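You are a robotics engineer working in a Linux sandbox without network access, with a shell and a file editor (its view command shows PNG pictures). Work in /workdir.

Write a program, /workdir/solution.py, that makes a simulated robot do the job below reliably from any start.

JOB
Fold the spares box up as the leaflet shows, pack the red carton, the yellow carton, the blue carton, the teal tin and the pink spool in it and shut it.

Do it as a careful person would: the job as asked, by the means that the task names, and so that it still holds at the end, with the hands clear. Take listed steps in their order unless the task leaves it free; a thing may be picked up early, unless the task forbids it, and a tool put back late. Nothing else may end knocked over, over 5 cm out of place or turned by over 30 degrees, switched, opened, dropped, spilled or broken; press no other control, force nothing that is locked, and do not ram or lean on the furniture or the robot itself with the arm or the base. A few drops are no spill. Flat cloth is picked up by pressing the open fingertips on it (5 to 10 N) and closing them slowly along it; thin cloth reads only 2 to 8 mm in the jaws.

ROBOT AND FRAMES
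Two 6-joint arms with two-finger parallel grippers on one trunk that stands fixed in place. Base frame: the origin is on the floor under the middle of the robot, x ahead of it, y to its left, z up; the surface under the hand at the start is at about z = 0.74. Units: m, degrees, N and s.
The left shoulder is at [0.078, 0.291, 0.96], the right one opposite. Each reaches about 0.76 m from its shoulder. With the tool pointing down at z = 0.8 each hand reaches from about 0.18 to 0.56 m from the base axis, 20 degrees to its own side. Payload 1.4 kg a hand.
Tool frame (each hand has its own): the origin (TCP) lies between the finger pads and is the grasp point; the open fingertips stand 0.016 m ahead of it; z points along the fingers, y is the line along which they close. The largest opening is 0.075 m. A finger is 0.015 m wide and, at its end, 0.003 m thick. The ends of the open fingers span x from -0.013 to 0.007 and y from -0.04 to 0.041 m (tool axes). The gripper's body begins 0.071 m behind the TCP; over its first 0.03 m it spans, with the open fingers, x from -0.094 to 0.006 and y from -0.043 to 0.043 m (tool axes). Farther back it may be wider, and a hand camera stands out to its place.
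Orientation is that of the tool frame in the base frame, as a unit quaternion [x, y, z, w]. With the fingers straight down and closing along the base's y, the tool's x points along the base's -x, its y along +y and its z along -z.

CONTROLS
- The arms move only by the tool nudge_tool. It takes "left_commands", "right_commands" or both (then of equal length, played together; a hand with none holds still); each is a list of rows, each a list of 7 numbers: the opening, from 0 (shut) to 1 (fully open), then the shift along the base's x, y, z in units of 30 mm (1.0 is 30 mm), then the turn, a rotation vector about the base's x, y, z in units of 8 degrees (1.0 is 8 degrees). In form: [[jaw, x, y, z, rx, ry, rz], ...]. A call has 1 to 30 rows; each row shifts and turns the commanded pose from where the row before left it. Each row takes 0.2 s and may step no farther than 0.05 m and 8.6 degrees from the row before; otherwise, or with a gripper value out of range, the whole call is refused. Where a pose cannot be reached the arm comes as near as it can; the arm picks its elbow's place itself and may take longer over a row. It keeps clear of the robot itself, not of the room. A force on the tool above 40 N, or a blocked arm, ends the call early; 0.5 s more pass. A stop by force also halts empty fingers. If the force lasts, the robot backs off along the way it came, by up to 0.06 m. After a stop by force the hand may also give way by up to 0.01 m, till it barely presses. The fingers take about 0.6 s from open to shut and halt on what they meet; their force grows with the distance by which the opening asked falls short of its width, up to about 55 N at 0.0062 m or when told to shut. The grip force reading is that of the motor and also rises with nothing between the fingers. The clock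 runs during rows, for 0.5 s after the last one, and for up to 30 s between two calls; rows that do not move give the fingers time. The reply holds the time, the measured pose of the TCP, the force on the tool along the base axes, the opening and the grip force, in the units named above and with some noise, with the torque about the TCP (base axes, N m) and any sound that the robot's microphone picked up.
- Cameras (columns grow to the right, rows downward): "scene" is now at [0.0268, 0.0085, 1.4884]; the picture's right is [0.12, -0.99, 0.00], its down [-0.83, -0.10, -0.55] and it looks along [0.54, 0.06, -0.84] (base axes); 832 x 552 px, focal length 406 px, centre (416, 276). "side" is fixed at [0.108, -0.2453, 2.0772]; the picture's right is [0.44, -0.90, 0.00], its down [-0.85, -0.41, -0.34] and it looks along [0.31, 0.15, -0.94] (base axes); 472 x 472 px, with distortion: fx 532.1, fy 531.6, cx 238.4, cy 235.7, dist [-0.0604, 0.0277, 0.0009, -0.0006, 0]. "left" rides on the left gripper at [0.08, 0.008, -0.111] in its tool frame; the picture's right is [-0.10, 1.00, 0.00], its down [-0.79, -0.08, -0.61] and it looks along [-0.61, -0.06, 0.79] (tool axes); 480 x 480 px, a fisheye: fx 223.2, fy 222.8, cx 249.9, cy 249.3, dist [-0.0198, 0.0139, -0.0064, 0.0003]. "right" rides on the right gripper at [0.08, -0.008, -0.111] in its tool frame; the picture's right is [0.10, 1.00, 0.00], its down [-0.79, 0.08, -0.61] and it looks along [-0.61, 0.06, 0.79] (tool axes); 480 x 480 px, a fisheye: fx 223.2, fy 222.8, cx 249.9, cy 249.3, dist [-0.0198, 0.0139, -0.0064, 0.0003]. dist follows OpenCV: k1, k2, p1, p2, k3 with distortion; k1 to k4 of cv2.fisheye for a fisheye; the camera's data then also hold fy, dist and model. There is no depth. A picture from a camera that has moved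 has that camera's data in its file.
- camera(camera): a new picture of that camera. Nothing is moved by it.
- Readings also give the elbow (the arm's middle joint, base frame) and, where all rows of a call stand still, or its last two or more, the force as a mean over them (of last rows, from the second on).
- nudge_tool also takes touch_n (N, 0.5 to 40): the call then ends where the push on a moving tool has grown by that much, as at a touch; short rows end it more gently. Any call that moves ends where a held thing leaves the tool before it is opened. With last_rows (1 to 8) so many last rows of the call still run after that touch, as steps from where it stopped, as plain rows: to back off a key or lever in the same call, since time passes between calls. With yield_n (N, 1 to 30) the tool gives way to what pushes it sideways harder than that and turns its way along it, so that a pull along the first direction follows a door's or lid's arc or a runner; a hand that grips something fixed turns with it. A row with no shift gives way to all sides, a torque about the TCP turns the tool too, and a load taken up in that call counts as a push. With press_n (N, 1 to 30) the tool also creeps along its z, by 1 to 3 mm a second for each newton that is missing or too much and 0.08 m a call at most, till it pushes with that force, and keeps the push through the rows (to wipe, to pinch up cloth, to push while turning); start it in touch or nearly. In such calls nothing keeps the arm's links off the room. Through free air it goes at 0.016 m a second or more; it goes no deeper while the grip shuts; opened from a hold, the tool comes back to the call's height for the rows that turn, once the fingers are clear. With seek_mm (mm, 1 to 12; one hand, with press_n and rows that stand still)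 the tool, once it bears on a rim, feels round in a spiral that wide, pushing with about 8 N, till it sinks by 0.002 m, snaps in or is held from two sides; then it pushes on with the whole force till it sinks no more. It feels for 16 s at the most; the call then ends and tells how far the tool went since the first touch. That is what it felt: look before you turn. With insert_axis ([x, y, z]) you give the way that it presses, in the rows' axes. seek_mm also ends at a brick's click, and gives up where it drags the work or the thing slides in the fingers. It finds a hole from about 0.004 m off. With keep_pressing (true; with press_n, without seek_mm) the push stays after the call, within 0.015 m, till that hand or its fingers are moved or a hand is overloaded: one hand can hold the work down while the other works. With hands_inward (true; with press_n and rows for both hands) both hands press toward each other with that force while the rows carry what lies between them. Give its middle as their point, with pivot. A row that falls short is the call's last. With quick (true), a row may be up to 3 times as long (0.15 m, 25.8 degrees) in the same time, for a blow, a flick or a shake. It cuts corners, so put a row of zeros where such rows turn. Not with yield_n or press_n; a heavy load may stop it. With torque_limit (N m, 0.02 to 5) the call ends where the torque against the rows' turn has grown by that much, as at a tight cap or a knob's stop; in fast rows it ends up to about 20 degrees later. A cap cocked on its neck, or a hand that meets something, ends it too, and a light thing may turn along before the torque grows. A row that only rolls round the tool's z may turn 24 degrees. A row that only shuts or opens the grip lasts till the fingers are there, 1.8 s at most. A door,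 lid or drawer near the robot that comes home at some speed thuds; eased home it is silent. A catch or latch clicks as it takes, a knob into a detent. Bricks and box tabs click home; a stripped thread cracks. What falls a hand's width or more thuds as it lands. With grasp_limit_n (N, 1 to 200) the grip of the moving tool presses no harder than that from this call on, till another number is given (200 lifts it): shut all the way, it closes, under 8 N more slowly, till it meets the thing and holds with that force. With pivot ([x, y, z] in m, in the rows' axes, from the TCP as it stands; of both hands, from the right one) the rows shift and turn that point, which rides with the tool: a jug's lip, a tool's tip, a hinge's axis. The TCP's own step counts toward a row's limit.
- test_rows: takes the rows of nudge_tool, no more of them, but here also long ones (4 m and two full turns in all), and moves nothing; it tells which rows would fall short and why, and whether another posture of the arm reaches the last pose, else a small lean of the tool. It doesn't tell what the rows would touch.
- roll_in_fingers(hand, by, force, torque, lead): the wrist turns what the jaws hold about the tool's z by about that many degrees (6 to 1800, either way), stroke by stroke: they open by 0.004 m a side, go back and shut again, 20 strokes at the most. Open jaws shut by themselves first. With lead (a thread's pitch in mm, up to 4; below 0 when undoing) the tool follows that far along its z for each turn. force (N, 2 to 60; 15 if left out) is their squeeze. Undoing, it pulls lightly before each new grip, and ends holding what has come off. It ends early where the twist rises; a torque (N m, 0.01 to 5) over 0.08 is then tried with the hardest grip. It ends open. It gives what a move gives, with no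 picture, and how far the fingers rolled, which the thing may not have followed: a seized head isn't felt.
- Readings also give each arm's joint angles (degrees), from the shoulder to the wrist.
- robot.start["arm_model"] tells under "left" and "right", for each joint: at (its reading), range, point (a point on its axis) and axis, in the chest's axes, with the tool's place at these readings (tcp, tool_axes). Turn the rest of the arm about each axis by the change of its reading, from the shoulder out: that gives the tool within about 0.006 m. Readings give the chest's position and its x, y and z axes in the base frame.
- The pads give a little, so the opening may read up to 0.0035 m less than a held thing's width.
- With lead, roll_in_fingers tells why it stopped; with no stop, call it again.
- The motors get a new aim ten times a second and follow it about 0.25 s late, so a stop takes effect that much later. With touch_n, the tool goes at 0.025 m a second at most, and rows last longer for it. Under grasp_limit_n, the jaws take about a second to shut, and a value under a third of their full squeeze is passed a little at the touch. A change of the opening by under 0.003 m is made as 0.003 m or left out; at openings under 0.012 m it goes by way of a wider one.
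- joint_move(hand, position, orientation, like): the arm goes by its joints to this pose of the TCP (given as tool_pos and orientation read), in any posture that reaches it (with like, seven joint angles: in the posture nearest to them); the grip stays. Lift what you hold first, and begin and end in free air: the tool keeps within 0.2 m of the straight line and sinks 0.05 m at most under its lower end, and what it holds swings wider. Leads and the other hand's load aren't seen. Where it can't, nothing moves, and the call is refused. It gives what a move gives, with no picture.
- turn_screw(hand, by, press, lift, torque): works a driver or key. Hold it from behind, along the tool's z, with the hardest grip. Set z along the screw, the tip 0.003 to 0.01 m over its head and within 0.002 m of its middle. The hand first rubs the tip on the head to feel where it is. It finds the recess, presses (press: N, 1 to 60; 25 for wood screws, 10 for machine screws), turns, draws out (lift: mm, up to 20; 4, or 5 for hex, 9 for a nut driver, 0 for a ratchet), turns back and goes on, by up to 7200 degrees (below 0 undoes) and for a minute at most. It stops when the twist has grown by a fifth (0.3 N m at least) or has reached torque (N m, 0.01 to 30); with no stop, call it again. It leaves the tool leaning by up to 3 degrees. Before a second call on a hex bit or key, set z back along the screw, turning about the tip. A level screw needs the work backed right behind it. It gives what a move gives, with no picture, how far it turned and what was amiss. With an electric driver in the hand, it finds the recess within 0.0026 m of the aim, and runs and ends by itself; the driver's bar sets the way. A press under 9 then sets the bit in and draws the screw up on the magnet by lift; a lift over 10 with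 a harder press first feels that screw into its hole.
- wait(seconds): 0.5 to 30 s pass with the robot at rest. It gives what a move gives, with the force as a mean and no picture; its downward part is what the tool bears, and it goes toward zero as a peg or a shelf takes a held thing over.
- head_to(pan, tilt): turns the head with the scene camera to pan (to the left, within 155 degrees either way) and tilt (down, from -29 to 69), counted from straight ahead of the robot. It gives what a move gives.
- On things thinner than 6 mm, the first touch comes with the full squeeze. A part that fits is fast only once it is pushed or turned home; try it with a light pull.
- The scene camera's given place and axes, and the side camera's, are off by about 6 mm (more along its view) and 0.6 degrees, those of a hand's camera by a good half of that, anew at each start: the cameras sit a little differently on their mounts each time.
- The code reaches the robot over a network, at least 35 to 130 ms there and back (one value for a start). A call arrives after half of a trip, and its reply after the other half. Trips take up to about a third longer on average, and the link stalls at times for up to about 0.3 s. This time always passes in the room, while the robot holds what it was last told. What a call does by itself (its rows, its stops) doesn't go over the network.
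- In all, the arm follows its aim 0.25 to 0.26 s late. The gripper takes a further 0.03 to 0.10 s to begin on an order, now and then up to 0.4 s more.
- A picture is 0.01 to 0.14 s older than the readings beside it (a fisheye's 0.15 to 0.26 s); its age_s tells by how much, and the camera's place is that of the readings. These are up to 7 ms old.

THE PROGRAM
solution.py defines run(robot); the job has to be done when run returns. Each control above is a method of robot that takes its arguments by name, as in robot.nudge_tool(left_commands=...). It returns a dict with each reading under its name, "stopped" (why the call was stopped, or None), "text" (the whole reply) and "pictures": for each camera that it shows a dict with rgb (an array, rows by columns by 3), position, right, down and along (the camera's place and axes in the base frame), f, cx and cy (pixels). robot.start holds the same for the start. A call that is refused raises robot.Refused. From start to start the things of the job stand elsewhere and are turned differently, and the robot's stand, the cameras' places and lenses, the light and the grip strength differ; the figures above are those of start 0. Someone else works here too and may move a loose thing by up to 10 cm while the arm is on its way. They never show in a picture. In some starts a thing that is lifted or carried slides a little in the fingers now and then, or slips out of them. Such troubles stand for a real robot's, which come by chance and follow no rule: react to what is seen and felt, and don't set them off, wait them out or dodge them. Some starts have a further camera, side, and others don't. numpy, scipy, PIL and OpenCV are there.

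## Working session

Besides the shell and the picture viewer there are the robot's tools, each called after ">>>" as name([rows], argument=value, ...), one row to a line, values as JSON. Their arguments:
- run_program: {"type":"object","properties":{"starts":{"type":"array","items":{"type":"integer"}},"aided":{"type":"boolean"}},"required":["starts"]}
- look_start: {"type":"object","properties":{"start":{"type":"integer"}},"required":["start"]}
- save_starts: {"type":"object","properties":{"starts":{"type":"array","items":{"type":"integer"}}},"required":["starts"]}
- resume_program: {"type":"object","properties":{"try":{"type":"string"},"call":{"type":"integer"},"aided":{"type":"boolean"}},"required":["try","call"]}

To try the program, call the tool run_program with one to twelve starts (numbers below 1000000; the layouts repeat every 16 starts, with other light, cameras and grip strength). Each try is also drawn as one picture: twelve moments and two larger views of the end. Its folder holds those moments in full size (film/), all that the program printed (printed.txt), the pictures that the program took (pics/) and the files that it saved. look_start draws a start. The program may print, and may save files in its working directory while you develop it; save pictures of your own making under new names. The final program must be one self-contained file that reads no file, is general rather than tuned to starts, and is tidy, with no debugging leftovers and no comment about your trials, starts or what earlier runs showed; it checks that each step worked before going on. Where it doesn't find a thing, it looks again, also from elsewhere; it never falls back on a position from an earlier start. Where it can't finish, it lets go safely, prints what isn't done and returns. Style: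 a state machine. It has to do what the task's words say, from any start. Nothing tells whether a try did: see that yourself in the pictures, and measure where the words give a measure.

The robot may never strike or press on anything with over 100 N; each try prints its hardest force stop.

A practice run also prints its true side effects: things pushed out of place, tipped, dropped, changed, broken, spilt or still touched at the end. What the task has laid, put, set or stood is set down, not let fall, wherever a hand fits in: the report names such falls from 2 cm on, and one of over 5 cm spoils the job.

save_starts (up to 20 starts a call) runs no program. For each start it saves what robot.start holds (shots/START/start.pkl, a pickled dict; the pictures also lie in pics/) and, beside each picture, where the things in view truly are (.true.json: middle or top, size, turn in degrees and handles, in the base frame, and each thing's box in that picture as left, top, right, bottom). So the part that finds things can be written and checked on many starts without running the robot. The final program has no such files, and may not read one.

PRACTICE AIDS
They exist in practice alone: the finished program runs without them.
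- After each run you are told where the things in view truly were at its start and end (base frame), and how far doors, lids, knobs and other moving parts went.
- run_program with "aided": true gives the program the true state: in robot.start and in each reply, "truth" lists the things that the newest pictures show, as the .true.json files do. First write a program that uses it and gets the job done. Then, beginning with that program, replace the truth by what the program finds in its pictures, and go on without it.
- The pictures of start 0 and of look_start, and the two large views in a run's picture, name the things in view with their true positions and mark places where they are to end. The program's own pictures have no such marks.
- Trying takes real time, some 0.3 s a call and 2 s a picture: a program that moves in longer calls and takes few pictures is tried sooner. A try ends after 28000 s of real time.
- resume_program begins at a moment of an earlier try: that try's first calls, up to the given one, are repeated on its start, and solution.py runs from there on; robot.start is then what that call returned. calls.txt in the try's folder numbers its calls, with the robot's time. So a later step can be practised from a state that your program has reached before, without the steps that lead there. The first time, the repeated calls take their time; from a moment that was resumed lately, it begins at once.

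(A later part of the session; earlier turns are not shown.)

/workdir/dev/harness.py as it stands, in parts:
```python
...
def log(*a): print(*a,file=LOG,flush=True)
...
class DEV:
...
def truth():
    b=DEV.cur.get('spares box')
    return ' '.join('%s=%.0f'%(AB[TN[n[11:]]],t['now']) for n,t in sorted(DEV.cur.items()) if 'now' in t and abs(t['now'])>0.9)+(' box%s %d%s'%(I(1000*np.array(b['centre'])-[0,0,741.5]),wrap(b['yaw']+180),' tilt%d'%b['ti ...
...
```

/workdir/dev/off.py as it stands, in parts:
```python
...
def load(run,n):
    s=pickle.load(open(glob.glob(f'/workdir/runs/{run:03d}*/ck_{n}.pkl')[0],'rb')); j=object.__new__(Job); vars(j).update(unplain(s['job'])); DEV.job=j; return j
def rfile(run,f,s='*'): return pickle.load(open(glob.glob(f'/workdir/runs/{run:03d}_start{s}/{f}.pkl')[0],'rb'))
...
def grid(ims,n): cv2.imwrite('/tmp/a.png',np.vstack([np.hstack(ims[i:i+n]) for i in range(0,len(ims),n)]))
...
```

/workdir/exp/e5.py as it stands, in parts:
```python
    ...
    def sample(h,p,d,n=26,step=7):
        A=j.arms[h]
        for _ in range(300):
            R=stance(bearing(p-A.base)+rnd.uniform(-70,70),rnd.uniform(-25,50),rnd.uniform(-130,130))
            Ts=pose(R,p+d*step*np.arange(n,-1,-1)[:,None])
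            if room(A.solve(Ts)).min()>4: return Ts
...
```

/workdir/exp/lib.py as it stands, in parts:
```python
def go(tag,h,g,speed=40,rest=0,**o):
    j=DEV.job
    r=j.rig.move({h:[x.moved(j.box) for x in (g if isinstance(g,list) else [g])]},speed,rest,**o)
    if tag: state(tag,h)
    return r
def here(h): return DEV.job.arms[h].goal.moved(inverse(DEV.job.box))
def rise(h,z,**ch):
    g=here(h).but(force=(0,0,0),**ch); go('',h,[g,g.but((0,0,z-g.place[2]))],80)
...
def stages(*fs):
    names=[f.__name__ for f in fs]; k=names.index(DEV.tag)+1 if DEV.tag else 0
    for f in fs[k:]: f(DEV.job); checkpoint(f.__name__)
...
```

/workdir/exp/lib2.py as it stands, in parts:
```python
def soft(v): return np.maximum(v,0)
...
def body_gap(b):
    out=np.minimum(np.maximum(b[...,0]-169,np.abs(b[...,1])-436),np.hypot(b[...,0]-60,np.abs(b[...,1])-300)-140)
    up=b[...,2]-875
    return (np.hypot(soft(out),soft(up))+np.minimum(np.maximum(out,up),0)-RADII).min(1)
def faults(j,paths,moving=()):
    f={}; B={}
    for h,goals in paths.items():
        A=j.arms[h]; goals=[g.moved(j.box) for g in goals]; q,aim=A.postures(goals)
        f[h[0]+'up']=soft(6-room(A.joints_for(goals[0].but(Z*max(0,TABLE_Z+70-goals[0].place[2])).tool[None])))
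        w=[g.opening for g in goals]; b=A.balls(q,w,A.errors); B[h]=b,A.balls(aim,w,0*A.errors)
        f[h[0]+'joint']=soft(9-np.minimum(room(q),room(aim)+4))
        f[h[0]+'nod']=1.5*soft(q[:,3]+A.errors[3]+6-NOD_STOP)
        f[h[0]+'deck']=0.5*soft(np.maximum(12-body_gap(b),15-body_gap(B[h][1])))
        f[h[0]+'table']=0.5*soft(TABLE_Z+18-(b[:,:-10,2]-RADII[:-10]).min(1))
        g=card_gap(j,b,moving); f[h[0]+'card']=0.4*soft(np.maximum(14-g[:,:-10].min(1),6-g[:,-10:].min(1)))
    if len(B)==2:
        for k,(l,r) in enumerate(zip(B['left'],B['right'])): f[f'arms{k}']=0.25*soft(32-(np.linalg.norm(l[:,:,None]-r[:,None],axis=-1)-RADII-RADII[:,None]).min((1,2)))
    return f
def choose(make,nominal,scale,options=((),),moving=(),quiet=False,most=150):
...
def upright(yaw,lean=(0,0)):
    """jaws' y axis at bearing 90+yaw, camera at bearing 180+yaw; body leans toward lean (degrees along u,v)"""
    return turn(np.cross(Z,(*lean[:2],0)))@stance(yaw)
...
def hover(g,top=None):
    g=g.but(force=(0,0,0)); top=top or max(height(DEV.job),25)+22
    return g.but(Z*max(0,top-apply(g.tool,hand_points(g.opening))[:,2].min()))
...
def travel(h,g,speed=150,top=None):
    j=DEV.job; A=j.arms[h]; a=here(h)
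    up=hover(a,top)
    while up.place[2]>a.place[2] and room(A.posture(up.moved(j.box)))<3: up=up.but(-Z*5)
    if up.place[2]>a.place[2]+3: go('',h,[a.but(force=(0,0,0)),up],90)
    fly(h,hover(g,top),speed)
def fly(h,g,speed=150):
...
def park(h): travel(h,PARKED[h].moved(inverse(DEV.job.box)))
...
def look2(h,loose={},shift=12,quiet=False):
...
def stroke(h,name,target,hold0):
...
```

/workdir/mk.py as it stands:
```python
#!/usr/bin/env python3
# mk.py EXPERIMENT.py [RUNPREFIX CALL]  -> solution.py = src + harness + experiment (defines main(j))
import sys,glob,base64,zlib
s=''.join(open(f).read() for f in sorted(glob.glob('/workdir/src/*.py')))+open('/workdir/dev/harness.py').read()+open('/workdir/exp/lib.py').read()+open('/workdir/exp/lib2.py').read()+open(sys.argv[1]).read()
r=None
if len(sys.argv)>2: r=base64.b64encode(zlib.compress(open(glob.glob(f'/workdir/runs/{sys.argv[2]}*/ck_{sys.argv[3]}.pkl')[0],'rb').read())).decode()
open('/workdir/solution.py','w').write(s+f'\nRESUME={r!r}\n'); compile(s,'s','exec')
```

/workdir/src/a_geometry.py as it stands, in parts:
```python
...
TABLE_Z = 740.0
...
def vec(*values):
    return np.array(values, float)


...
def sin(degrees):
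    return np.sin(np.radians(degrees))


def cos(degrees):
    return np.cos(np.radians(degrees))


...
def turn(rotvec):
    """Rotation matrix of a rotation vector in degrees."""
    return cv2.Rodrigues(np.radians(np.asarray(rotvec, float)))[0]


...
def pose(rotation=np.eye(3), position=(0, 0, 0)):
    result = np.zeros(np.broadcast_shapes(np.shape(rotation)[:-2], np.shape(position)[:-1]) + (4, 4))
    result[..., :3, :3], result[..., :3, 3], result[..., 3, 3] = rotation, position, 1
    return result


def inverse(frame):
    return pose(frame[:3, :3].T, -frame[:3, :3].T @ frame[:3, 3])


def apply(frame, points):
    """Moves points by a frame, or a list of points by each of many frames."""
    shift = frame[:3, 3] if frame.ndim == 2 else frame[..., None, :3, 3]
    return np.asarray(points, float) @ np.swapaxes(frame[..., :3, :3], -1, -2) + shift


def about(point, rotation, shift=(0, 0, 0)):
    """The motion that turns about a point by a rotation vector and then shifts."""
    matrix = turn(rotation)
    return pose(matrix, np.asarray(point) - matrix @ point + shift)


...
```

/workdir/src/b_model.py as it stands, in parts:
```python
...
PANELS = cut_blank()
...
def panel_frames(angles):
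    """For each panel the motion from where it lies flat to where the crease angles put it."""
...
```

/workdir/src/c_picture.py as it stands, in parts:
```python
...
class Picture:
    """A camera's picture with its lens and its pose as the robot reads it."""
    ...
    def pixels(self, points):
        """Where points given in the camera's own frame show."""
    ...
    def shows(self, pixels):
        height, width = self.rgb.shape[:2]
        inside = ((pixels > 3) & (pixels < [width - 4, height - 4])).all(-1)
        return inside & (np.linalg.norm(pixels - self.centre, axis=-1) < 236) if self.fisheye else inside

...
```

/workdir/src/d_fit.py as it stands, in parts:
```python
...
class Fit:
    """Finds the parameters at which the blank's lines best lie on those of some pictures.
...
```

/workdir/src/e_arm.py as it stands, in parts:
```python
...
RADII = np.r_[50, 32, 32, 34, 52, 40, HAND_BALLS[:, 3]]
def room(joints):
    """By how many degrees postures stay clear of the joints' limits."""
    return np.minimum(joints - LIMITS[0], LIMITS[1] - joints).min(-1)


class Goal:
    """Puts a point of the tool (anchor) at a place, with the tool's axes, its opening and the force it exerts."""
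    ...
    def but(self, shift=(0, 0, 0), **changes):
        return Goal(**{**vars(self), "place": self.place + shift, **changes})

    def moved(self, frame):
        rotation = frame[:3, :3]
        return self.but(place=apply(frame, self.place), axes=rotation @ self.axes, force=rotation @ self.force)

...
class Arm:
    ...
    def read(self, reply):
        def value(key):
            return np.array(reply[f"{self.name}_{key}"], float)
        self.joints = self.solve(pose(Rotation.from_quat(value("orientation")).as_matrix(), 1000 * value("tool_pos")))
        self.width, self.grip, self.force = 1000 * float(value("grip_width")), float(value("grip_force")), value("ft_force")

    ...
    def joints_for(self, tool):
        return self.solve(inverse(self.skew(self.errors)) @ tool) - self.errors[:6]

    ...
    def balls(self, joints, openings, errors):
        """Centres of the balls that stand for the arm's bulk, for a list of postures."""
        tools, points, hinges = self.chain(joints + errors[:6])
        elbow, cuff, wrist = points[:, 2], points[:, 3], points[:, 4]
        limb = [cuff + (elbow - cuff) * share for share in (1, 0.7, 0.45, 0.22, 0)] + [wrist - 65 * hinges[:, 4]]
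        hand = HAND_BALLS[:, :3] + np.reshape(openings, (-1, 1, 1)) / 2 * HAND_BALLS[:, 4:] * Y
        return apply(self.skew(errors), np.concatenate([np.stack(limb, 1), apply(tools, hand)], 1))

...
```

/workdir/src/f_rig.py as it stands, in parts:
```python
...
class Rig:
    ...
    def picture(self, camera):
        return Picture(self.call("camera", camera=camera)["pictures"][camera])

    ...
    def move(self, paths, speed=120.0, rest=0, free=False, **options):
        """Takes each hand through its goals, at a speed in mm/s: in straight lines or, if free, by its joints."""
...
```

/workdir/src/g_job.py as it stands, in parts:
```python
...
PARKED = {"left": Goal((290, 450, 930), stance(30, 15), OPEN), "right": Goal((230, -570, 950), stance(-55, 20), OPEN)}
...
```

```bash
cd /workdir && cat src/d_fit.py; ls runs/052_start11 runs/052_start11/film
```

```text
# ---------------------------------------------------------------- fitting the blank's lines to a picture

class Strokes:
    """The creases and cut edges of the flat blank, in short pieces."""

    def __init__(self):
        rows = []
        for index, panel in enumerate(PANELS.values()):
            for a, b, kind in zip(panel.corners, np.roll(panel.corners, -1, axis=0), panel.kinds):
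                if kind != "-":
                    rows += self.pieces(index, a, b, kind, panel.corners.mean(0))
        for s in (-1, 1):
            rows += self.pieces(0, vec(s * 37, 85), vec(s * 75, 85), "o", vec(0, 0))
        self.panel, self.kind, self.middle, self.half, self.out = map(np.array, zip(*rows))

    @staticmethod
    def pieces(index, a, b, kind, inside):
        along = unit(b - a)
        a, b = a + 3 * along, b - 3 * along
        count = max(1, round(np.linalg.norm(b - a) / 19))
        out = vec(along[1], -along[0])
        out *= np.sign(out @ (a - inside))
        return [(index, kind, vec(*(a + (b - a) * (i + 0.5) / count), CARD / 2), vec(*(b - a) / count / 2, 0), vec(*out, 0))
                for i in range(count)]


STROKES = Strokes()


def place_strokes(angles, face):
    """Middles, half lengths, outward directions and normals of the strokes on the given face of the card."""
    frames = panel_frames(angles)
    each = np.array([frames[name] for name in NAMES])[STROKES.panel]
    middle, half, out = (np.einsum("nij,nj->ni", each[:, :3, :3], v) for v in (STROKES.middle, STROKES.half, STROKES.out))
    normal = each[:, :3, 2]
    return middle + each[:, :3, 3] + normal * np.reshape(face, (-1, 1)) * CARD / 2, half, out, normal


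class Evidence:
    """For each visible stroke, how much the picture looks like it at each offset across it."""
    STEP = 0.5

    def __init__(self, picture, camera, angles, reach):
        self.picture = picture
        eye, view = camera[:3, 3], inverse(camera)
        middle, half, out, normal = place_strokes(angles, 0)
        facing = (unit(eye - middle) * normal).sum(1)
        self.face = np.sign(facing)
        middle = middle + normal * self.face[:, None] * CARD / 2

        def show(points):
            return picture.pixels(apply(view, points))
        centre = show(middle)
        along = show(middle + half) - show(middle - half)
        across = unit(along[:, ::-1] * [1, -1])
        scale = ((show(middle + out) - centre) * across).sum(1)
        across *= np.sign(scale)[:, None]
        rim = ((show(middle - normal * self.face[:, None] * CARD) - centre) * across).sum(1)
        kind = STROKES.kind.copy()
        slits = np.flatnonzero(kind == "s")
        gaps = np.linalg.norm(middle[slits, None] - middle[None, slits], axis=-1)
        paired = ((gaps < 12) & (out[slits] @ out[slits].T < -0.98)).any(1)
        kind[slits[~paired]] = "e"
        keep = picture.shows(centre) & (np.linalg.norm(along, axis=1) > 2.5) & ~hidden(panel_frames(angles), eye, middle)
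        keep &= (np.abs(facing) > 0.15) | (kind == "e")
        self.index = np.flatnonzero(keep)
        self.centre, self.across, self.kind = centre[keep], across[keep], kind[keep]
        self.offsets = np.arange(-reach - 5, reach + 5.1, self.STEP)
        self.scores = np.zeros((len(self.index), len(self.offsets)))
        self.clear = np.zeros(self.scores.shape, bool)
        if len(self.index):
            line = show(middle[keep, None] + half[keep, None] * np.linspace(-0.9, 0.9, 10)[:, None])
            grid = line[:, :, None] + self.across[:, None, None] * self.offsets[:, None]
            self.rate(picture.sample(grid), picture.shows(grid), np.abs(scale[keep]), rim[keep])

    def rate(self, tones, shown, scale, rim):
        warm = tones[..., 1] + tones[..., 2]
        usual = np.percentile(warm[:, :, len(self.offsets) // 2], 65)
        brown = shown & (np.abs(warm - usual) < 0.3)
        self.clear = ndimage.minimum_filter1d(brown.mean(1), 9, axis=1) > 0.85
        for i, profile in enumerate(tones.mean(1)):
            def slope(channel, sigma, order):
                width = sigma / self.STEP
                values = profile[:, channel] - profile[:, channel].mean()
                return ndimage.gaussian_filter1d(values, width, order=order, mode="nearest") * width ** order
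            if self.kind[i] == "c":
                score = np.maximum(slope(0, max(1.1, 1.6 * scale[i]), 2), 0) / 0.022
            elif self.kind[i] == "e":
                step = np.hypot(slope(0, 1.1, 1) / 0.04, slope(1, 1.5, 1) / 0.025)
                dark = np.maximum(slope(0, max(1.0, rim[i] / 2), 2), 0) / 0.04
                dark = np.interp(self.offsets + rim[i] / 2, self.offsets, dark)
                score = step if rim[i] < 0.4 else np.maximum(dark, 0.3 * np.minimum(step, 2))
            else:
                score = np.abs(slope(0, max(1.0, (1.8 if self.kind[i] == "o" else 0.9) * scale[i]), 2)) / 0.05
                score = np.interp(self.offsets + (0.8 * scale[i] if self.kind[i] == "s" else 0), self.offsets, score)
            peak = ndimage.maximum_filter1d(score, 13) + 1e-6
            self.scores[i] = (score / peak) ** 2 * peak ** 2 / (0.5 + peak ** 2) * self.clear[i]

    def shifts(self, camera, angles):
        """How far across themselves the strokes move in the picture with another pose."""
        middle = place_strokes(angles, self.face)[0][self.index]
        return ((self.picture.pixels(apply(inverse(camera), middle)) - self.centre) * self.across).sum(1)


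class Fit:
    """Finds the parameters at which the blank's lines best lie on those of some pictures.

    model(x) gives the cameras' poses in the box frame and the crease angles; spread is how far
    each parameter is expected to lie from zero.
    """

    def __init__(self, pictures, model, spread):
        self.pictures, self.model, self.spread = pictures, model, np.asarray(spread, float)
        self.x = np.zeros(len(spread))
        self.random = np.random.default_rng(0)
        self.matched, self.share, self.error = 0, 0.0, self.spread
        self.seen = dict.fromkeys(NAMES, (0, 0))
        for reach, breadth in ((45, 1.0), (20, 0.35), (6, 0), (4, 0)):
            if not self.linearise(reach):
                break
            if breadth:
                self.search(breadth)
            else:
                self.polish()
        self.cameras, self.angles = model(self.x)

    def linearise(self, reach):
        cameras, angles = self.model(self.x)
        self.evidence = [Evidence(p, c, angles, reach) for p, c in zip(self.pictures, cameras)]
        self.scores = np.vstack([e.scores for e in self.evidence])
        self.offsets = self.evidence[0].offsets
        columns = []
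        for step in np.diag(self.spread * 0.01):
            cameras, angles = self.model(self.x + step)
            columns.append(np.concatenate([e.shifts(c, angles) for e, c in zip(self.evidence, cameras)]) / 0.01)
        self.slopes = np.array(columns).T
        return len(self.scores) >= 6

    def search(self, breadth):
        """Cross-entropy search, with the scores blurred as far as the candidates still scatter."""
        now = self.x / self.spread
        mean, cover = np.zeros(len(now)), np.eye(len(now)) * breadth ** 2
        rows = np.arange(len(self.scores))
        widths = vec(0.7, 1.5, 3, 6)
        blurred = np.array([ndimage.gaussian_filter1d(ndimage.maximum_filter1d(
            self.scores, 1 + 2 * int(w), axis=1), w / Evidence.STEP * 0.6, axis=1) for w in widths])
        for _ in range(14):
            tries = self.random.multivariate_normal(mean, cover, 1500, method="cholesky")
            shifts = tries @ self.slopes.T
            level = np.abs(np.log(shifts.std(0)[:, None] * 0.35 / widths + 1e-9)).argmin(1)
            columns = np.clip((shifts - self.offsets[0]) / Evidence.STEP + 0.5, 0, len(self.offsets) - 1).astype(int)
            merit = blurred[level, rows][rows, columns].sum(1) - 0.25 * ((tries + now) ** 2).sum(1)
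            best = tries[np.argsort(-merit)[:60]]
            mean = best.mean(0)
            cover = 0.75 * np.atleast_2d(np.cov(best.T)) + 0.25 * cover
        self.x = (now + mean) * self.spread

    def polish(self):
        """Robust least squares on the nearest peaks."""
        now, step = self.x / self.spread, np.zeros(len(self.x))
        for width in (2.0, 1.5, 1.0, 1.0):
            shifts = self.slopes @ step
            top = (self.scores * np.exp(-0.5 * ((self.offsets - shifts[:, None]) / (2 * width)) ** 2)).argmax(1)
            near = self.scores ** 2 * (np.abs(self.offsets - self.offsets[top, None]) < 1.6) + 1e-12
            peaks = near @ self.offsets / near.sum(1)
            strength = np.sqrt(near.max(1))
            weight = strength / (1 + ((peaks - shifts) / width) ** 2) ** 2
            normal = (self.slopes.T * weight) @ self.slopes / 0.7 ** 2 + np.eye(len(now))
            step = np.linalg.solve(normal, self.slopes.T @ (weight * peaks) / 0.7 ** 2 - now)
        self.x = (now + step) * self.spread
        self.error = np.sqrt(np.diag(np.linalg.inv(normal))) * self.spread
        self.misses = peaks - self.slopes @ step
        self.hits = (np.abs(self.misses) < 1.5) & (strength > 0.3)
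        clear = np.concatenate([e.clear[:, len(self.offsets) // 2] for e in self.evidence]) | self.hits
        panel = np.concatenate([STROKES.panel[e.index] for e in self.evidence])
        self.matched, self.share = int(self.hits.sum()), self.hits.sum() / max(1, clear.sum())
        self.seen = {name: (int(self.hits[panel == i].sum()), int(clear[panel == i].sum())) for i, name in enumerate(NAMES)}


def top_view(picture, camera, height, origin, size, pitch):
    """The picture's tones on a level plane, rows along x and columns along y, and where they are known."""
    x, y = np.mgrid[:size[0], :size[1]] * pitch + np.reshape(origin, (2, 1, 1))
    points = apply(inverse(camera), np.dstack([x, y, np.full(x.shape, height)]))
    pixels = picture.pixels(points)
    return picture.sample(pixels), picture.shows(pixels) & (picture.fisheye | (points[..., 2] > 1))


def find_blank(picture):
    """A rough pose of the flat blank, from the pattern of its creases in the scene camera's picture."""
    origin, pitch, size = vec(-100, -900), 2.0, (540, 900)
    tones, known = top_view(picture, picture.pose, TABLE_Z + CARD, origin, size, pitch)
    warm = cv2.GaussianBlur(tones[..., 1] + tones[..., 2], (0, 0), 1.5)
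    even = ndimage.minimum_filter(known, 9) & (ndimage.morphological_gradient(warm, 7) < 0.15)
    xx, xy, yy = (ndimage.gaussian_filter(tones[..., 0], 1.1, order=order, truncate=6) for order in ((2, 0), (1, 1), (0, 2)))
    middles, halves = (v[STROKES.kind == "c", :2] for v in (STROKES.middle, STROKES.half))
    best = (-np.inf, None)
    for yaw in np.arange(-60, 60, 1.0):
        plane = turn(Z * yaw)[:2, :2]
        total = 0
        for k in (0, 1):
            along, (a, b) = plane[:, k], plane[:, 1 - k]
            stroke = np.zeros((21, 21), np.uint8)
            cv2.line(stroke, *(tuple(np.int32(160 + 150 * s * along[::-1])) for s in (-1, 1)), 255, 1, cv2.LINE_AA, 4)
            ridge = np.clip(a * a * xx + 2 * a * b * xy + b * b * yy, -0.02, 0.02) * even
            ridge = np.maximum(cv2.filter2D(ridge.astype(np.float32), -1, stroke / stroke.sum()), 0) ** 2
            ridge = cv2.GaussianBlur(ridge, (0, 0), 1.0) - cv2.GaussianBlur(ridge, (0, 0), 4.0)
            ridge = np.pad(ridge, 180)
            for i, j in np.int32(180.5 + middles[np.abs(halves[:, k]) > 1] @ plane.T / pitch):
                total = total + ridge[i:i + size[0], j:j + size[1]]
        if total.max() > best[0]:
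            cell = np.unravel_index(total.argmax(), size)
            best = (total.max(), pose(turn(Z * yaw), (*(origin + pitch * np.array(cell)), TABLE_Z)))
    return best[1]


runs/052_start11:
calls.pkl
calls.txt
ck_314.pkl
film
film.png
log.txt
out.pkl
pics
printed.txt
solution.py
trace.pkl

runs/052_start11/film:
00_720s.png
01_720s.png
02_725s.png
03_725s.png
04_725s.png
05_750s.png
06_750s.png
07_764s.png
08_764s.png
09_764s.png
10_769s.png
11_769s.png
```

View /workdir/runs/052_start11/film.png

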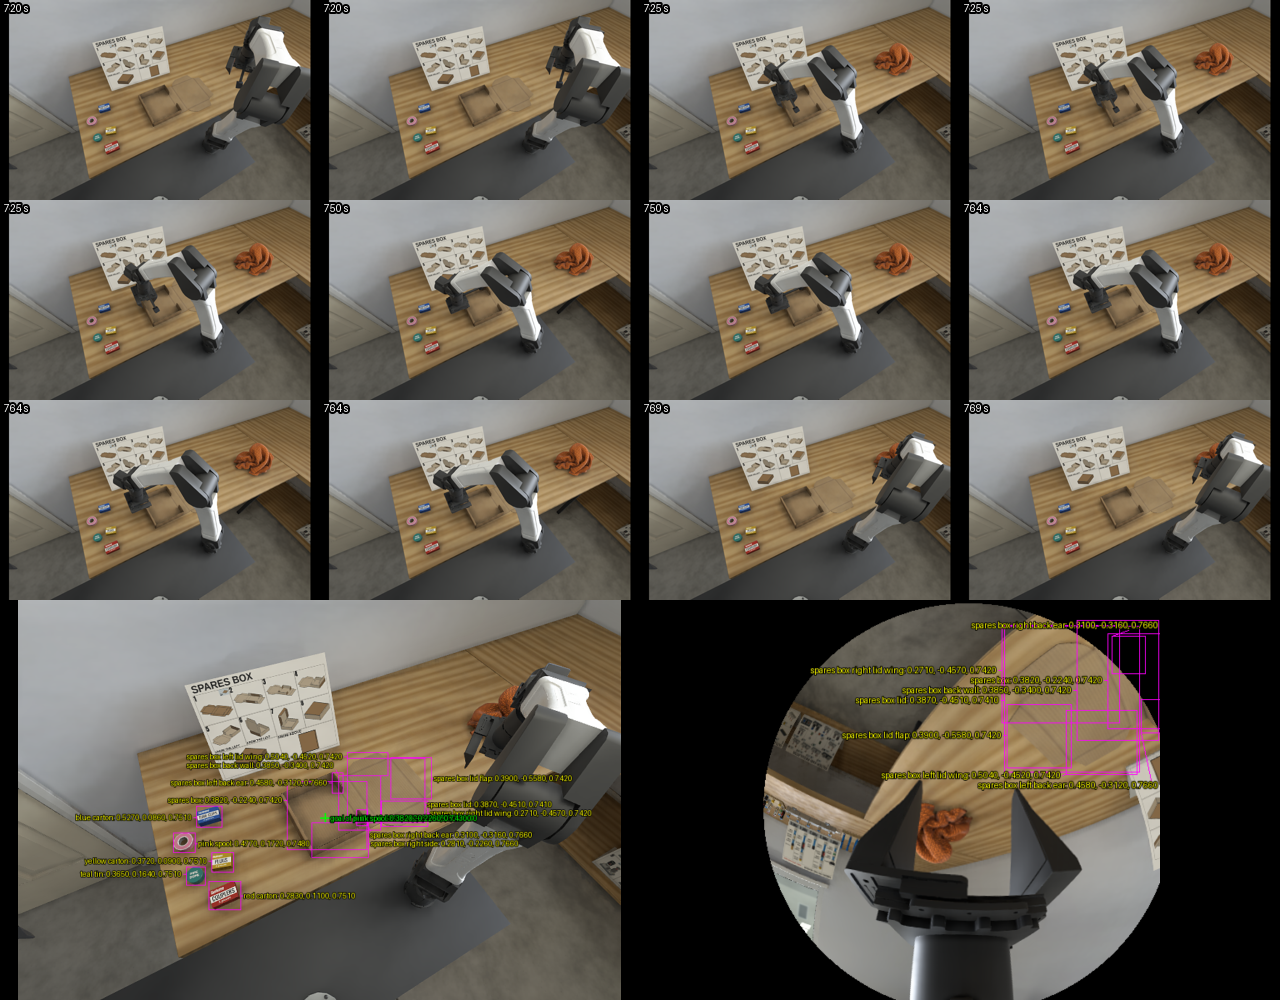

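```bash
cd /workdir && cat > dev/t19.py <<'EOF'
exec(open('/workdir/dev/off.py').read())
j=load(52,314)
for A in j.arms.values(): A.errors*=0
TH=np.array([0,30,45,60,75,90,120,135,150.])
def table(name,E):
    su=np.sign(PANELS[name].corners[0,0]); out=[]; keys=[]
    for flip in (1,-1):
        for gam in range(-10,101,10):
            t=Y*cos(gam)-su*X*sin(gam); R=np.array([np.cross(flip*Z,t),flip*Z,t]).T
            p=vec(su*np.interp(gam,(0,60),(130,122)),np.interp(gam,(20,70),(-272,-255)),1.5)
            out.append([Goal(p,R).moved(panel_frames({'back':46,'lid':E-46,name:th})[name]).tool for th in TH]); keys.append((flip,gam))
    return np.array(out),keys
for E in (60,75,90,105):
  tabs={n:table(n,E) for n in ('near wing','far wing')}
  print('E',E)
  for yaw in (-45,-30,-15,0):
    row=''
    for x,y in ((330,-70),(330,-180),(380,-70),(380,-180),(430,-130)):
        box=pose(turn(Z*yaw),(x,y,740))
        for n,(T,keys) in tabs.items():
            A=j.arms['right']
            q=A.joints_for(box@T).reshape(-1,6); B=A.balls(q,np.full(len(q),20),A.errors)
            ok=((room(q)>7)&(q[:,3]<79)&(body_gap(B)>12)&((B[...,2]-RADII).min(1)>752)).reshape(T.shape[:2])
            rest=0; top=0; hs=''
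            for k in range(2):
                i=np.searchsorted(TH,rest,'right')-1
                reach=np.where(ok[:,i],TH[np.minimum(i+np.cumprod(ok[:,i:],1).sum(1)-1,len(TH)-1)],0)
                if reach.max()<=top: break
                top=reach.max(); rest=.62*(top-15.5); best=[keys[b] for b in np.flatnonzero(reach==top)]; b=max(best,key=lambda k:k[1]); hs+='%s%d'%('+-'[b[0]<0],b[1]//10) if b[1]>=0 else '+-'[b[0]<0]+'m'
            row+='%4d%-4s'%(top,hs)
        row+='|'
    print('%4d'%yaw,row)
EOF
python3 dev/t19.py
cat > /tmp/t.py <<'EOF'
exec(open('/workdir/dev/off.py').read())
out=rfile(20,'out'); ims=[]
for o in out:
    (c,d),=o['pictures'].items()
    if c!='right' or o['n']>39: continue
    p=Picture(d); cam=inverse(o['box'])@o['cam']; tip=cam[:3,3]
    f=Fit([p],lambda x:([about(tip,x[:3],x[3:])@cam],{}),[3,3,3,12,12,12])
    x,y=np.mgrid[:330,:1000]*.25+np.reshape((75,-365),(2,1,1))
    for s in (1,-1):
        q=apply(inverse(f.cameras[0]),np.dstack([s*x,y,np.full(x.shape,3.)])); px=p.pixels(q)
        sc=np.linalg.norm(px[100,800]-px[200,800])*np.linalg.norm(px[100,800]-px[100,900])*p.shows(px[150,850])
        im=p.sample(px,p.rgb).copy()
        for u,v in PANELS['far wing'].corners: cv2.circle(im,(int((v+365)*4),int((u-75)*4)),2,(0,255,0),-1)
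        ims.append((sc,im[...,::-1]))
ims.sort(key=lambda a:-a[0]); grid([i for _,i in ims[:3]],1)
EOF
python3 /tmp/t.py
```

```text
E 60
 -45    0     150+4  |   0     150+2  |   0     150+3  |   0     150+2  | 150-2   150+2  |
 -30    0     150+2  |   0     150+1-1|   0     150+2  |   0     135+1+2| 150-2   135+1  |
 -15    0     135+1  |   0      90+0  | 150+1-3 120+0  | 150+1-2  90+0  | 150+0-2  90+m  |
   0    0      90+0  | 150+1    60+m  | 150+1-2  90+m  | 150+0     0    | 135+1     0    |
E 75
 -45  150-3   150+2  | 150-3   150+2  | 150-3   150+2  | 150-3   150+1  | 150-3   150+1  |
 -30  150-3   150+1  | 150-3   135+1  | 150-3   150+1  | 150-3   135+1  | 150-2   135+0  |
 -15  150-3   135+1  | 150+m-3 120+0+1| 150-2   135+0  | 150+m-2 120+0  | 150+1-2 120+m  |
   0  150+1-2 120+0  | 150+0-2  90+m  | 150+2-2  90+m  | 135+0    90+m  | 150+0-1   0    |
E 90
 -45  150-1   150+1  | 150-2   150+1  | 150-1   150+0  | 150-2   150+0  | 150-1   150+0  |
 -30  150-1   150+0  | 150-2   150+0+1| 150-1   150+0  | 150-2   135+0  | 150-1   135+m  |
 -15  150-1   150+0  | 150+0-2 135+0+1| 150-1   135+m  | 150-3-1 120+m  | 150+0-1 120+m  |
   0  150-3-1 135+m+0| 150+m-2 120+0  | 150+m-1 120+m  | 150+m-1  90+m  | 150+2-1   0    |
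E 105
 -45  150-m   150+m  | 150-0   150+0  | 150-m   135+m  | 150-0   150+m  |  30+m     0    |
 -30  150-0   150+m  | 150-1   150+0  | 150-m     0    | 150-0   150+m  | 150-0     0    |
 -15  150-0   135+m  | 150-1   135+0  | 150-0     0    | 150-2-1 135+m  |  60+1     0    |
   0  150-1-0 135+m  | 150+0-1 120+m  | 150+m-0   0    | 150+0-1 120+m  | 150+m-0   0    |
```

View /tmp/a.png

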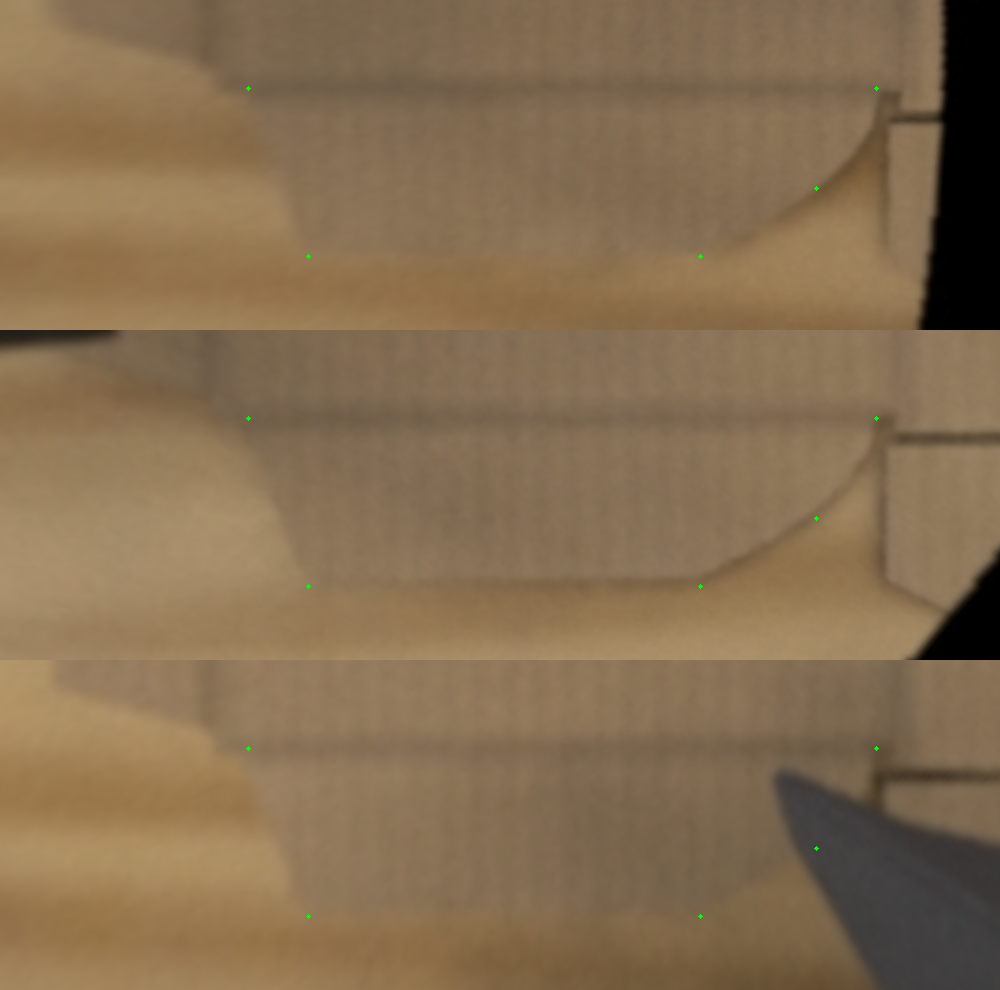

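```bash
cd /workdir
python3 - <<'EOF'
s=open('/workdir/exp/lib2.py').read()
s=s.replace("""def faults(j,paths,moving=()):
    f={}; B={}
""","""def faults(j,paths,moving=()):
    if 'box' in paths:
        paths=dict(paths); old=j.box; j.box=paths.pop('box'); f=faults(j,paths,moving); fr=panel_frames(j.angles)
        c=np.vstack([apply(j.box@fr[n],np.c_[P.corners,np.zeros(len(P.corners))]) for n,P in PANELS.items()])
        f['box']=soft(vec(190-c[:,0].min(),c[:,0].max()-600,c[:,1].max()-20))/2; j.box=old; return f
    f={}; B={}
""")
open('/workdir/exp/lib2.py','w').write(s)
EOF
cat > exp/e12.py <<'EOF'
def f3(j): pass
def spot(x,y,yaw): return pose(turn(Z*yaw),(x,y,TABLE_Z))
def carry(h,new):
    j=DEV.job; g=here(h); j.box=new; go('carry',h,g,60,rest=1)
def m1(j):
    h='right'; g=Goal((0,88,22),upright(0,-8*X),40); travel(h,g); look2(h,{},8); go('',h,[hover(g),g],60); go('grip',h,g.but(opening=0),rest=4,grasp_limit_n=30)
    carry(h,spot(400,-110,-10)); go('',h,g,rest=2,grasp_limit_n=200); rise(h,90); look2(h,{},8); park(h)
    h='left'
    def gripping(v,l): return {h:[Goal((-102,v,20),upright(-90,l*Y),36)]}
    g=choose(gripping,(60,30),(5,8),moving=['near side','front'])[h][0]; travel(h,g); look2(h,{},8); go('',h,[hover(g),g],60); go('grip',h,g.but(opening=0),rest=4,grasp_limit_n=40)
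def pusher(R,lam,E,L=211.5,s=25,f=1):
    F=panel_frames({'back':min(E,90),'lid':max(E-90,0)})['lid']; edge=apply(F,(0,-141-L,0)); d=-F[:3,1]; t=vec(0,-sin(lam),cos(lam))
    if E<90-lam: return Goal(edge-s*t,R,40,(5.5,0,15.5),f*1.1/cos(90-E-lam)*vec(0,cos(lam),sin(lam)))
    return Goal(edge-s*d,R,40,(5.5,0,15.5),f*260/(L-s)*F[:3,2])
def l1(j):
    h='right'; got=[]
    def raising(lam,p):
        got[:]=upright(-90,(-p,-lam)),lam; return {h:[pusher(*got,E) for E in (12,40,70,90,135)],'left':[here('left')]}
    choose(raising,(35,0),(6,10),moving=['back'])
    H=here('left'); go('tip','left',H.moved(about((0,93,0),-X*10)),rest=2)
    S=pusher(*got,16,f=0); travel(h,S.but(-Y*30),top=100); j.rig.picture('scene'); go('',h,[S.but(-Y*30),S],60)
    j.rig.move({'left':H.but(force=-5*Z).moved(j.box),h:pusher(*got,24).moved(j.box)},60)
    go('50',h,[pusher(*got,E) for E in (32,40,50)],100); go('90',h,[pusher(*got,E) for E in (60,70,80,90)],100); go('135',h,[pusher(*got,E) for E in (100,112,124,137)],100,rest=2)
    j.rig.picture('scene'); log(truth())
    go('',h,[pusher(*got,E,f=0) for E in (120,105,90,75,60,52)],120); look2(h,{'back':8,'lid':8},5)
def wingstroke(name,target):
    j=DEV.job; h='right'; su=np.sign(PANELS[name].corners[0,0]); rest=j.angles[name]; got=[]; H=here('left')
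    def G(flip,gam,th,w=0):
        t=Y*cos(gam)-su*X*sin(gam); R=np.array([np.cross(flip*Z,t),flip*Z,t]).T
        return Goal(vec(su*(126 if R[0,0]*su<0 else 132),-270,1.5),R,w).moved(panel_frames({**j.angles,name:th})[name])
    def winging(flip,gam,x,y,yaw):
        got[:]=flip,gam; gs=[G(*got,t,20) for t in np.linspace(rest,target,6)]
        return {h:gs+[g.but(-g.axes[:,2]*35) for g in (gs[0],gs[3])],'left':[H],'box':spot(x,y,yaw)}
    P=choose(winging,(25,*j.box[:2,3],-30),(8,40,40,20),((1,),(-1,)),['back','near side','front'])
    carry('left',P['box'])
    S=G(*got,rest,44); U=S.but(-S.axes[:,2]*38); fly(h,U); go('',h,U,rest=1); look2(h,{'back':5,'lid':5,name:4},5)
    S=G(*got,rest,44); go('',h,[S.but(-S.axes[:,2]*38),S],70)
    go('grip',h,G(*got,rest),rest=4,grasp_limit_n=40)
    go('mid',h,[G(*got,t) for t in np.linspace(rest,120,9)],90); go('top',h,[G(*got,t) for t in np.linspace(130,target,3)],60,rest=2); j.rig.picture('scene'); j.rig.picture(h); log(truth())
    back=0.62*(target-21)
    go('',h,[G(*got,t) for t in np.linspace(target,back,6)]+[G(*got,back,24)],90,rest=2,grasp_limit_n=200)
    S=G(*got,back,24); go('',h,S.but(-S.axes[:,2]*38),rest=1); look2(h,{'back':5,'lid':5,name:8}); fly(h,PARKED[h].moved(inverse(j.box)))
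def w1(j): fly('right',PARKED['right'].moved(inverse(j.box))); wingstroke('near wing',158)
def w2(j): wingstroke('far wing',158)
def main(j): stages(f3,m1,l1,w1,w2)
EOF
./mk.py exp/e12.py 052 314
```

```text
(no output)
```

>>> resume_program(try="052_start11", call=314, aided=true)

```text
start 11: the program ran to its end; ended at 828 s after 29 calls; force stops 0; side effects: spares right side is still touched; picture: runs/058_start11/film.png
truly, at the start (base frame, m): spares box middle [0.439, -0.161, 0.741], turned -179.0 degrees; red carton middle [0.283, 0.11, 0.751], turned -91.0 degrees; spares box inside top [0.439, -0.163, 0.743], turned -179.0 degrees; yellow carton middle [0.372, 0.09, 0.751], turned -105.0 degrees; blue carton middle [0.527, 0.086, 0.751], turned -97.0 degrees; teal tin middle [0.365, 0.164, 0.751], turned -97.0 degrees; pink spool middle [0.477, 0.172, 0.748], turned -100.0 degrees; spares box right side middle [0.313, -0.163, 0.741], turned to 0.0 degrees (shut 90.0, open 0.0); spares box right back ear middle [0.316, -0.279, 0.741], turned to 0.0 degrees (shut 90.0, open 0.0); spares box right front ear middle [0.311, -0.046, 0.741], turned to -0.0 degrees (shut 90.0, open 0.0); spares box back wall middle [0.442, -0.277, 0.741], turned to -0.0 degrees (shut 90.0, open 0.0); spares box front wall middle [0.437, -0.045, 0.741], turned to -0.0 degrees (shut 90.0, open 0.0); spares box wall top middle [0.437, -0.017, 0.741], turned to -0.0 degrees (shut 90.0, open 0.0); spares box inner wall middle [0.436, 0.011, 0.741], turned to 0.0 degrees (shut 90.0, open 0.0); spares box left side middle [0.566, -0.159, 0.741], turned to 0.0 degrees (shut 90.0, open 0.0); spares box left back ear middle [0.568, -0.274, 0.741], turned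 to 0.0 degrees (shut 90.0, open 0.0)
truly, at the end (base frame, m): spares box middle [0.391, -0.105, 0.741], turned 171.0 degrees; red carton middle [0.283, 0.11, 0.751], turned -91.0 degrees; spares box inside top [0.391, -0.107, 0.743], turned 171.0 degrees; yellow carton middle [0.372, 0.09, 0.751], turned -105.0 degrees; blue carton middle [0.527, 0.086, 0.751], turned -97.0 degrees; teal tin middle [0.365, 0.164, 0.751], turned -97.0 degrees; pink spool middle [0.477, 0.172, 0.748], turned -100.0 degrees; spares box right side middle [0.291, -0.089, 0.766], turned to 90.3 degrees (shut 90.0, open 0.0); spares box front wall middle [0.406, -0.014, 0.766], turned to 89.4 degrees (shut 90.0, open 0.0); spares box wall top middle [0.405, -0.018, 0.791], turned to 89.4 degrees (shut 90.0, open 0.0); spares box right back ear middle [0.304, -0.182, 0.766], turned to 86.5 degrees (shut 90.0, open 0.0); spares box back wall middle [0.373, -0.215, 0.756], turned to 37.1 degrees (shut 90.0, open 0.0); spares box left side middle [0.491, -0.121, 0.766], turned to 90.0 degrees (shut 90.0, open 0.0); spares box left back ear middle [0.45, -0.206, 0.766], turned to 86.2 degrees (shut 90.0, open 0.0); spares box lid flap middle [0.351, -0.353, 0.921], turned to -12.6 degrees (shut 90.0, open 0.0); spares box right lid wing middle [0.247, -0.269, 0.842], turned to 0.0 degrees (shut 90.0, open 0.0)
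truly, parts that move: spares box right side turns from 90 (shut) to 0 (open) degrees: 0 at the start, 0 to 90.3 on the way, 90.3 at the end; spares box right back ear turns from 90 (shut) to 0 (open) degrees: 0 at the start, 0 to 90 on the way, 86.5 at the end; spares box right front ear turns from 90 (shut) to 0 (open) degrees: -0 at the start, -0 to 89.6 on the way, 89.6 at the end; spares box back wall turns from 90 (shut) to 0 (open) degrees: -0 at the start, -1.8 to 37.1 on the way, 37.1 at the end; spares box front wall turns from 90 (shut) to 0 (open) degrees: -0 at the start, -0 to 89.5 on the way, 89.4 at the end; spares box wall top turns from 90 (shut) to 0 (open) degrees: -0 at the start, -0 to 90.5 on the way, 89.4 at the end; spares box inner wall turns from 90 (shut) to 0 (open) degrees: 0 at the start, 0 to 90.1 on the way, 89.8 at the end; spares box left side turns from 90 (shut) to 0 (open) degrees: 0 at the start, 0 to 90 on the way, 90 at the end
```

```bash
cd /workdir && ./lq
```

```text
== 058_start11
  look 1 73 0.78 [-1 3 0 0 0 -1] 
319 grip R[-0.7 87.3 24.1] F[0 -1 0] w9.0 g30 box[381 -223 0] 0
320 carry R[ 1.  85.3 24.5] F[0 0 0] w9.0 g29 box[388 -114 0] -11
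  look 3 77 0.79 [-1 1 -2 0 0 -1] 
  plan gripping 0.0 () [60 30] {}
  look 5 59 0.58 [1 -7 -5 0 0 0] 
330 grip L[-102.5   57.6   18.5] F[0 1 1] w2.2 g37 box[387 -114 0] -11
CHECKPOINT 330 m1 t=802
  plan raising 70.1 () [40 -7] {'rjoint': 8.7, 'rnod': 3.2, 'lcard': 4.4, 'arms0': 2.5, 'arms1': 5.2}
331 tip L[-102.2   61.7   24.2] F[0 -1 1] w2.2 g37 BW=-2 box[387 -112 14] -11 tilt9
336 50 R[  -0.8 -245.4  183.6] F[-1 0 0] w40.6 g0 L=24 Fl=2 box[389 -108 0] -10
337 90 R[  0.2 -93.7 238.5] F[3 -3 0] w40.6 g0 L=24 Fl=2 box[389 -107 0] -10
   ! 338 ['the left forearm leant on something, up to 6 N']
338 135 R[  4.8  34.4 184.4] F[-1 -6 2] w40.6 g0 L=40 Fl=-32 box[391 -105 0] -9
FW=89 L=40 Fl=-32 box[391 -105 0] -9
   ! 340 ['the left forearm leant on something, up to 4 N']
  look 9 51 0.34 [-1 6 8 0 0 0] BW -7(-2) L 11(16)
CHECKPOINT 342 l1 t=824
  plan winging 761.0 (1,) [15 461 -208 -22] {'rjoint': 5.6, 'rnod': 15.2, 'rdeck': 11.2, 'rtable': 19.7}
choose:953 < wingstroke:1196 < w1:1205 < stages:870 < main:1207 AssertionError('no plan')
```

View /workdir/runs/058_start11/film.png

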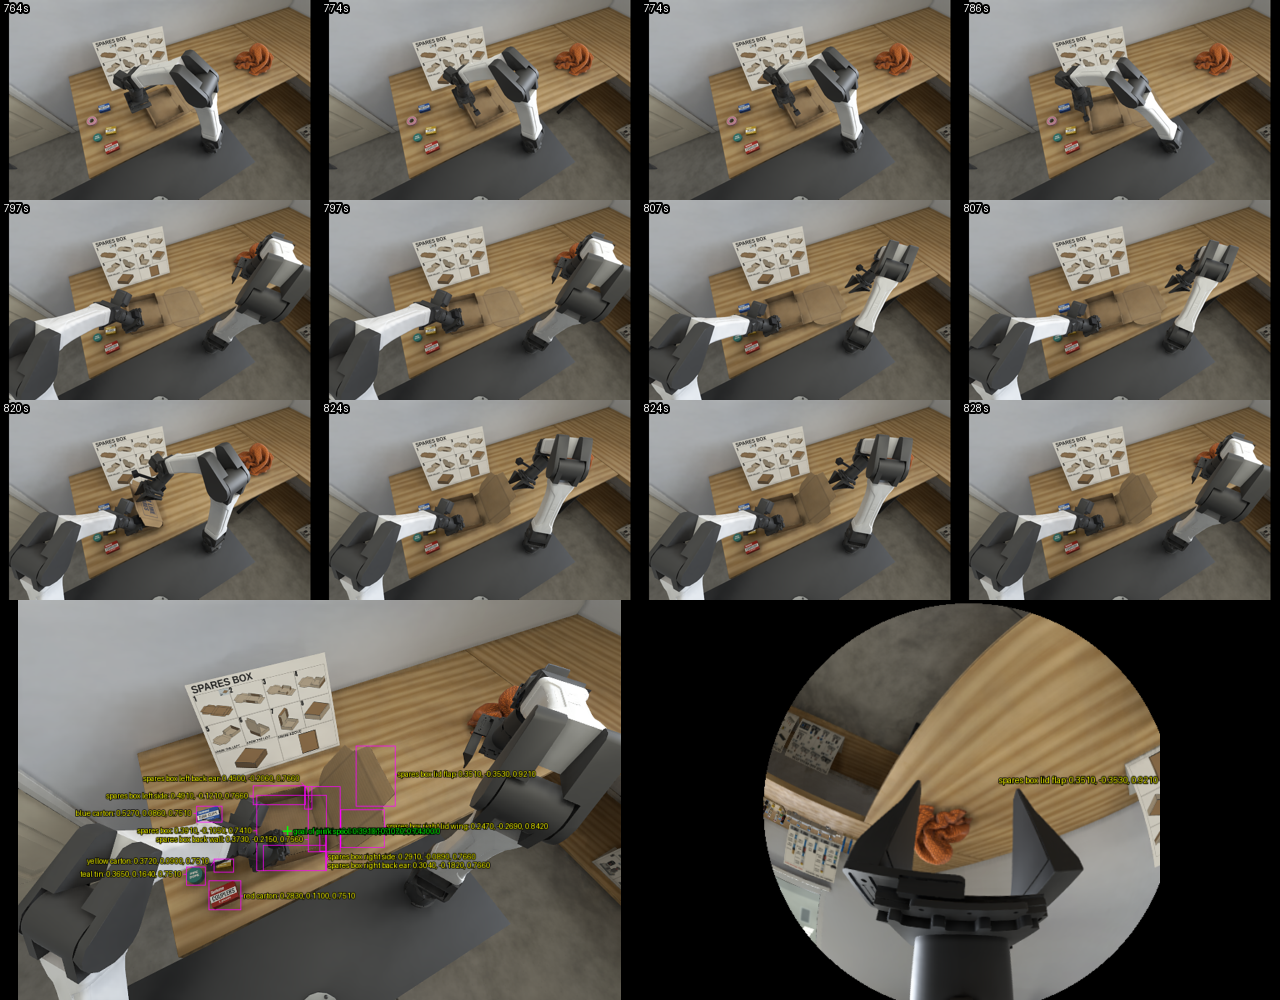

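```bash
cd /workdir && python3 - <<'EOF'
import pickle
for n,c,kw,r in pickle.load(open('runs/058_start11/calls.pkl','rb')):
    if n in (331,335,336,337,338,340): print(n,[(t['name'][11:],t.get('now'),t['centre']) for t in r['truth'] if 'lid' in t['name'] or 'back wall' in t['name']],len(r['truth']))
print([t['name'] for t in r['truth']]); print(r['truth'][-1])
EOF
```

```text
331 [('back wall', -1.8, [0.366, -0.225, 0.775]), ('lid flap', 0.0, [0.326, -0.437, 0.801])] 16
335 [('lid flap', 1.4, [0.331, -0.419, 0.829]), ('lid', 11.5, [0.349, -0.323, 0.786]), ('right lid wing', 0.0, [0.234, -0.305, 0.788]), ('left lid wing', 0.0, [0.463, -0.347, 0.788])] 16
336 [('lid flap', 2.4, [0.344, -0.354, 0.92]), ('lid', 23.5, [0.355, -0.291, 0.834]), ('right lid wing', 0.0, [0.241, -0.272, 0.837]), ('left lid wing', 0.0, [0.469, -0.314, 0.837])] 16
337 [('lid flap', 2.4, [0.371, -0.207, 0.98]), ('lid', 23.5, [0.37, -0.212, 0.874]), ('left lid wing', 0.0, [0.484, -0.232, 0.877]), ('right lid wing', 0.0, [0.256, -0.191, 0.877])] 16
338 [('lid flap', -32.1, [0.395, -0.08, 0.942]), ('lid', 40.2, [0.386, -0.139, 0.856]), ('right lid wing', 0.0, [0.271, -0.118, 0.859]), ('left lid wing', 0.0, [0.501, -0.155, 0.859])] 16
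340 [('lid flap', -12.6, [0.352, -0.344, 0.929]), ('lid', 16.1, [0.362, -0.281, 0.844]), ('right lid wing', 0.0, [0.248, -0.264, 0.847]), ('left lid wing', 0.0, [0.477, -0.301, 0.847])] 16
['spares box', 'red carton', 'spares box inside', 'yellow carton', 'blue carton', 'teal tin', 'pink spool', 'spares box right side', 'spares box inner wall', 'spares box front wall', 'spares box wall top', 'spares box right back ear', 'spares box back wall', 'spares box left side', 'spares box left back ear', 'spares box lid flap']
{'name': 'spares box lid flap', 'centre': [0.351, -0.353, 0.921], 'handles': [[0.349, -0.363, 0.929]], 'moves': 'turns', 'axis': [-0.99, 0.16, 0.0], 'pivot': [0.353, -0.338, 0.908], 'now': -12.6, 'shut_open': [90.0, 0.0]}
```

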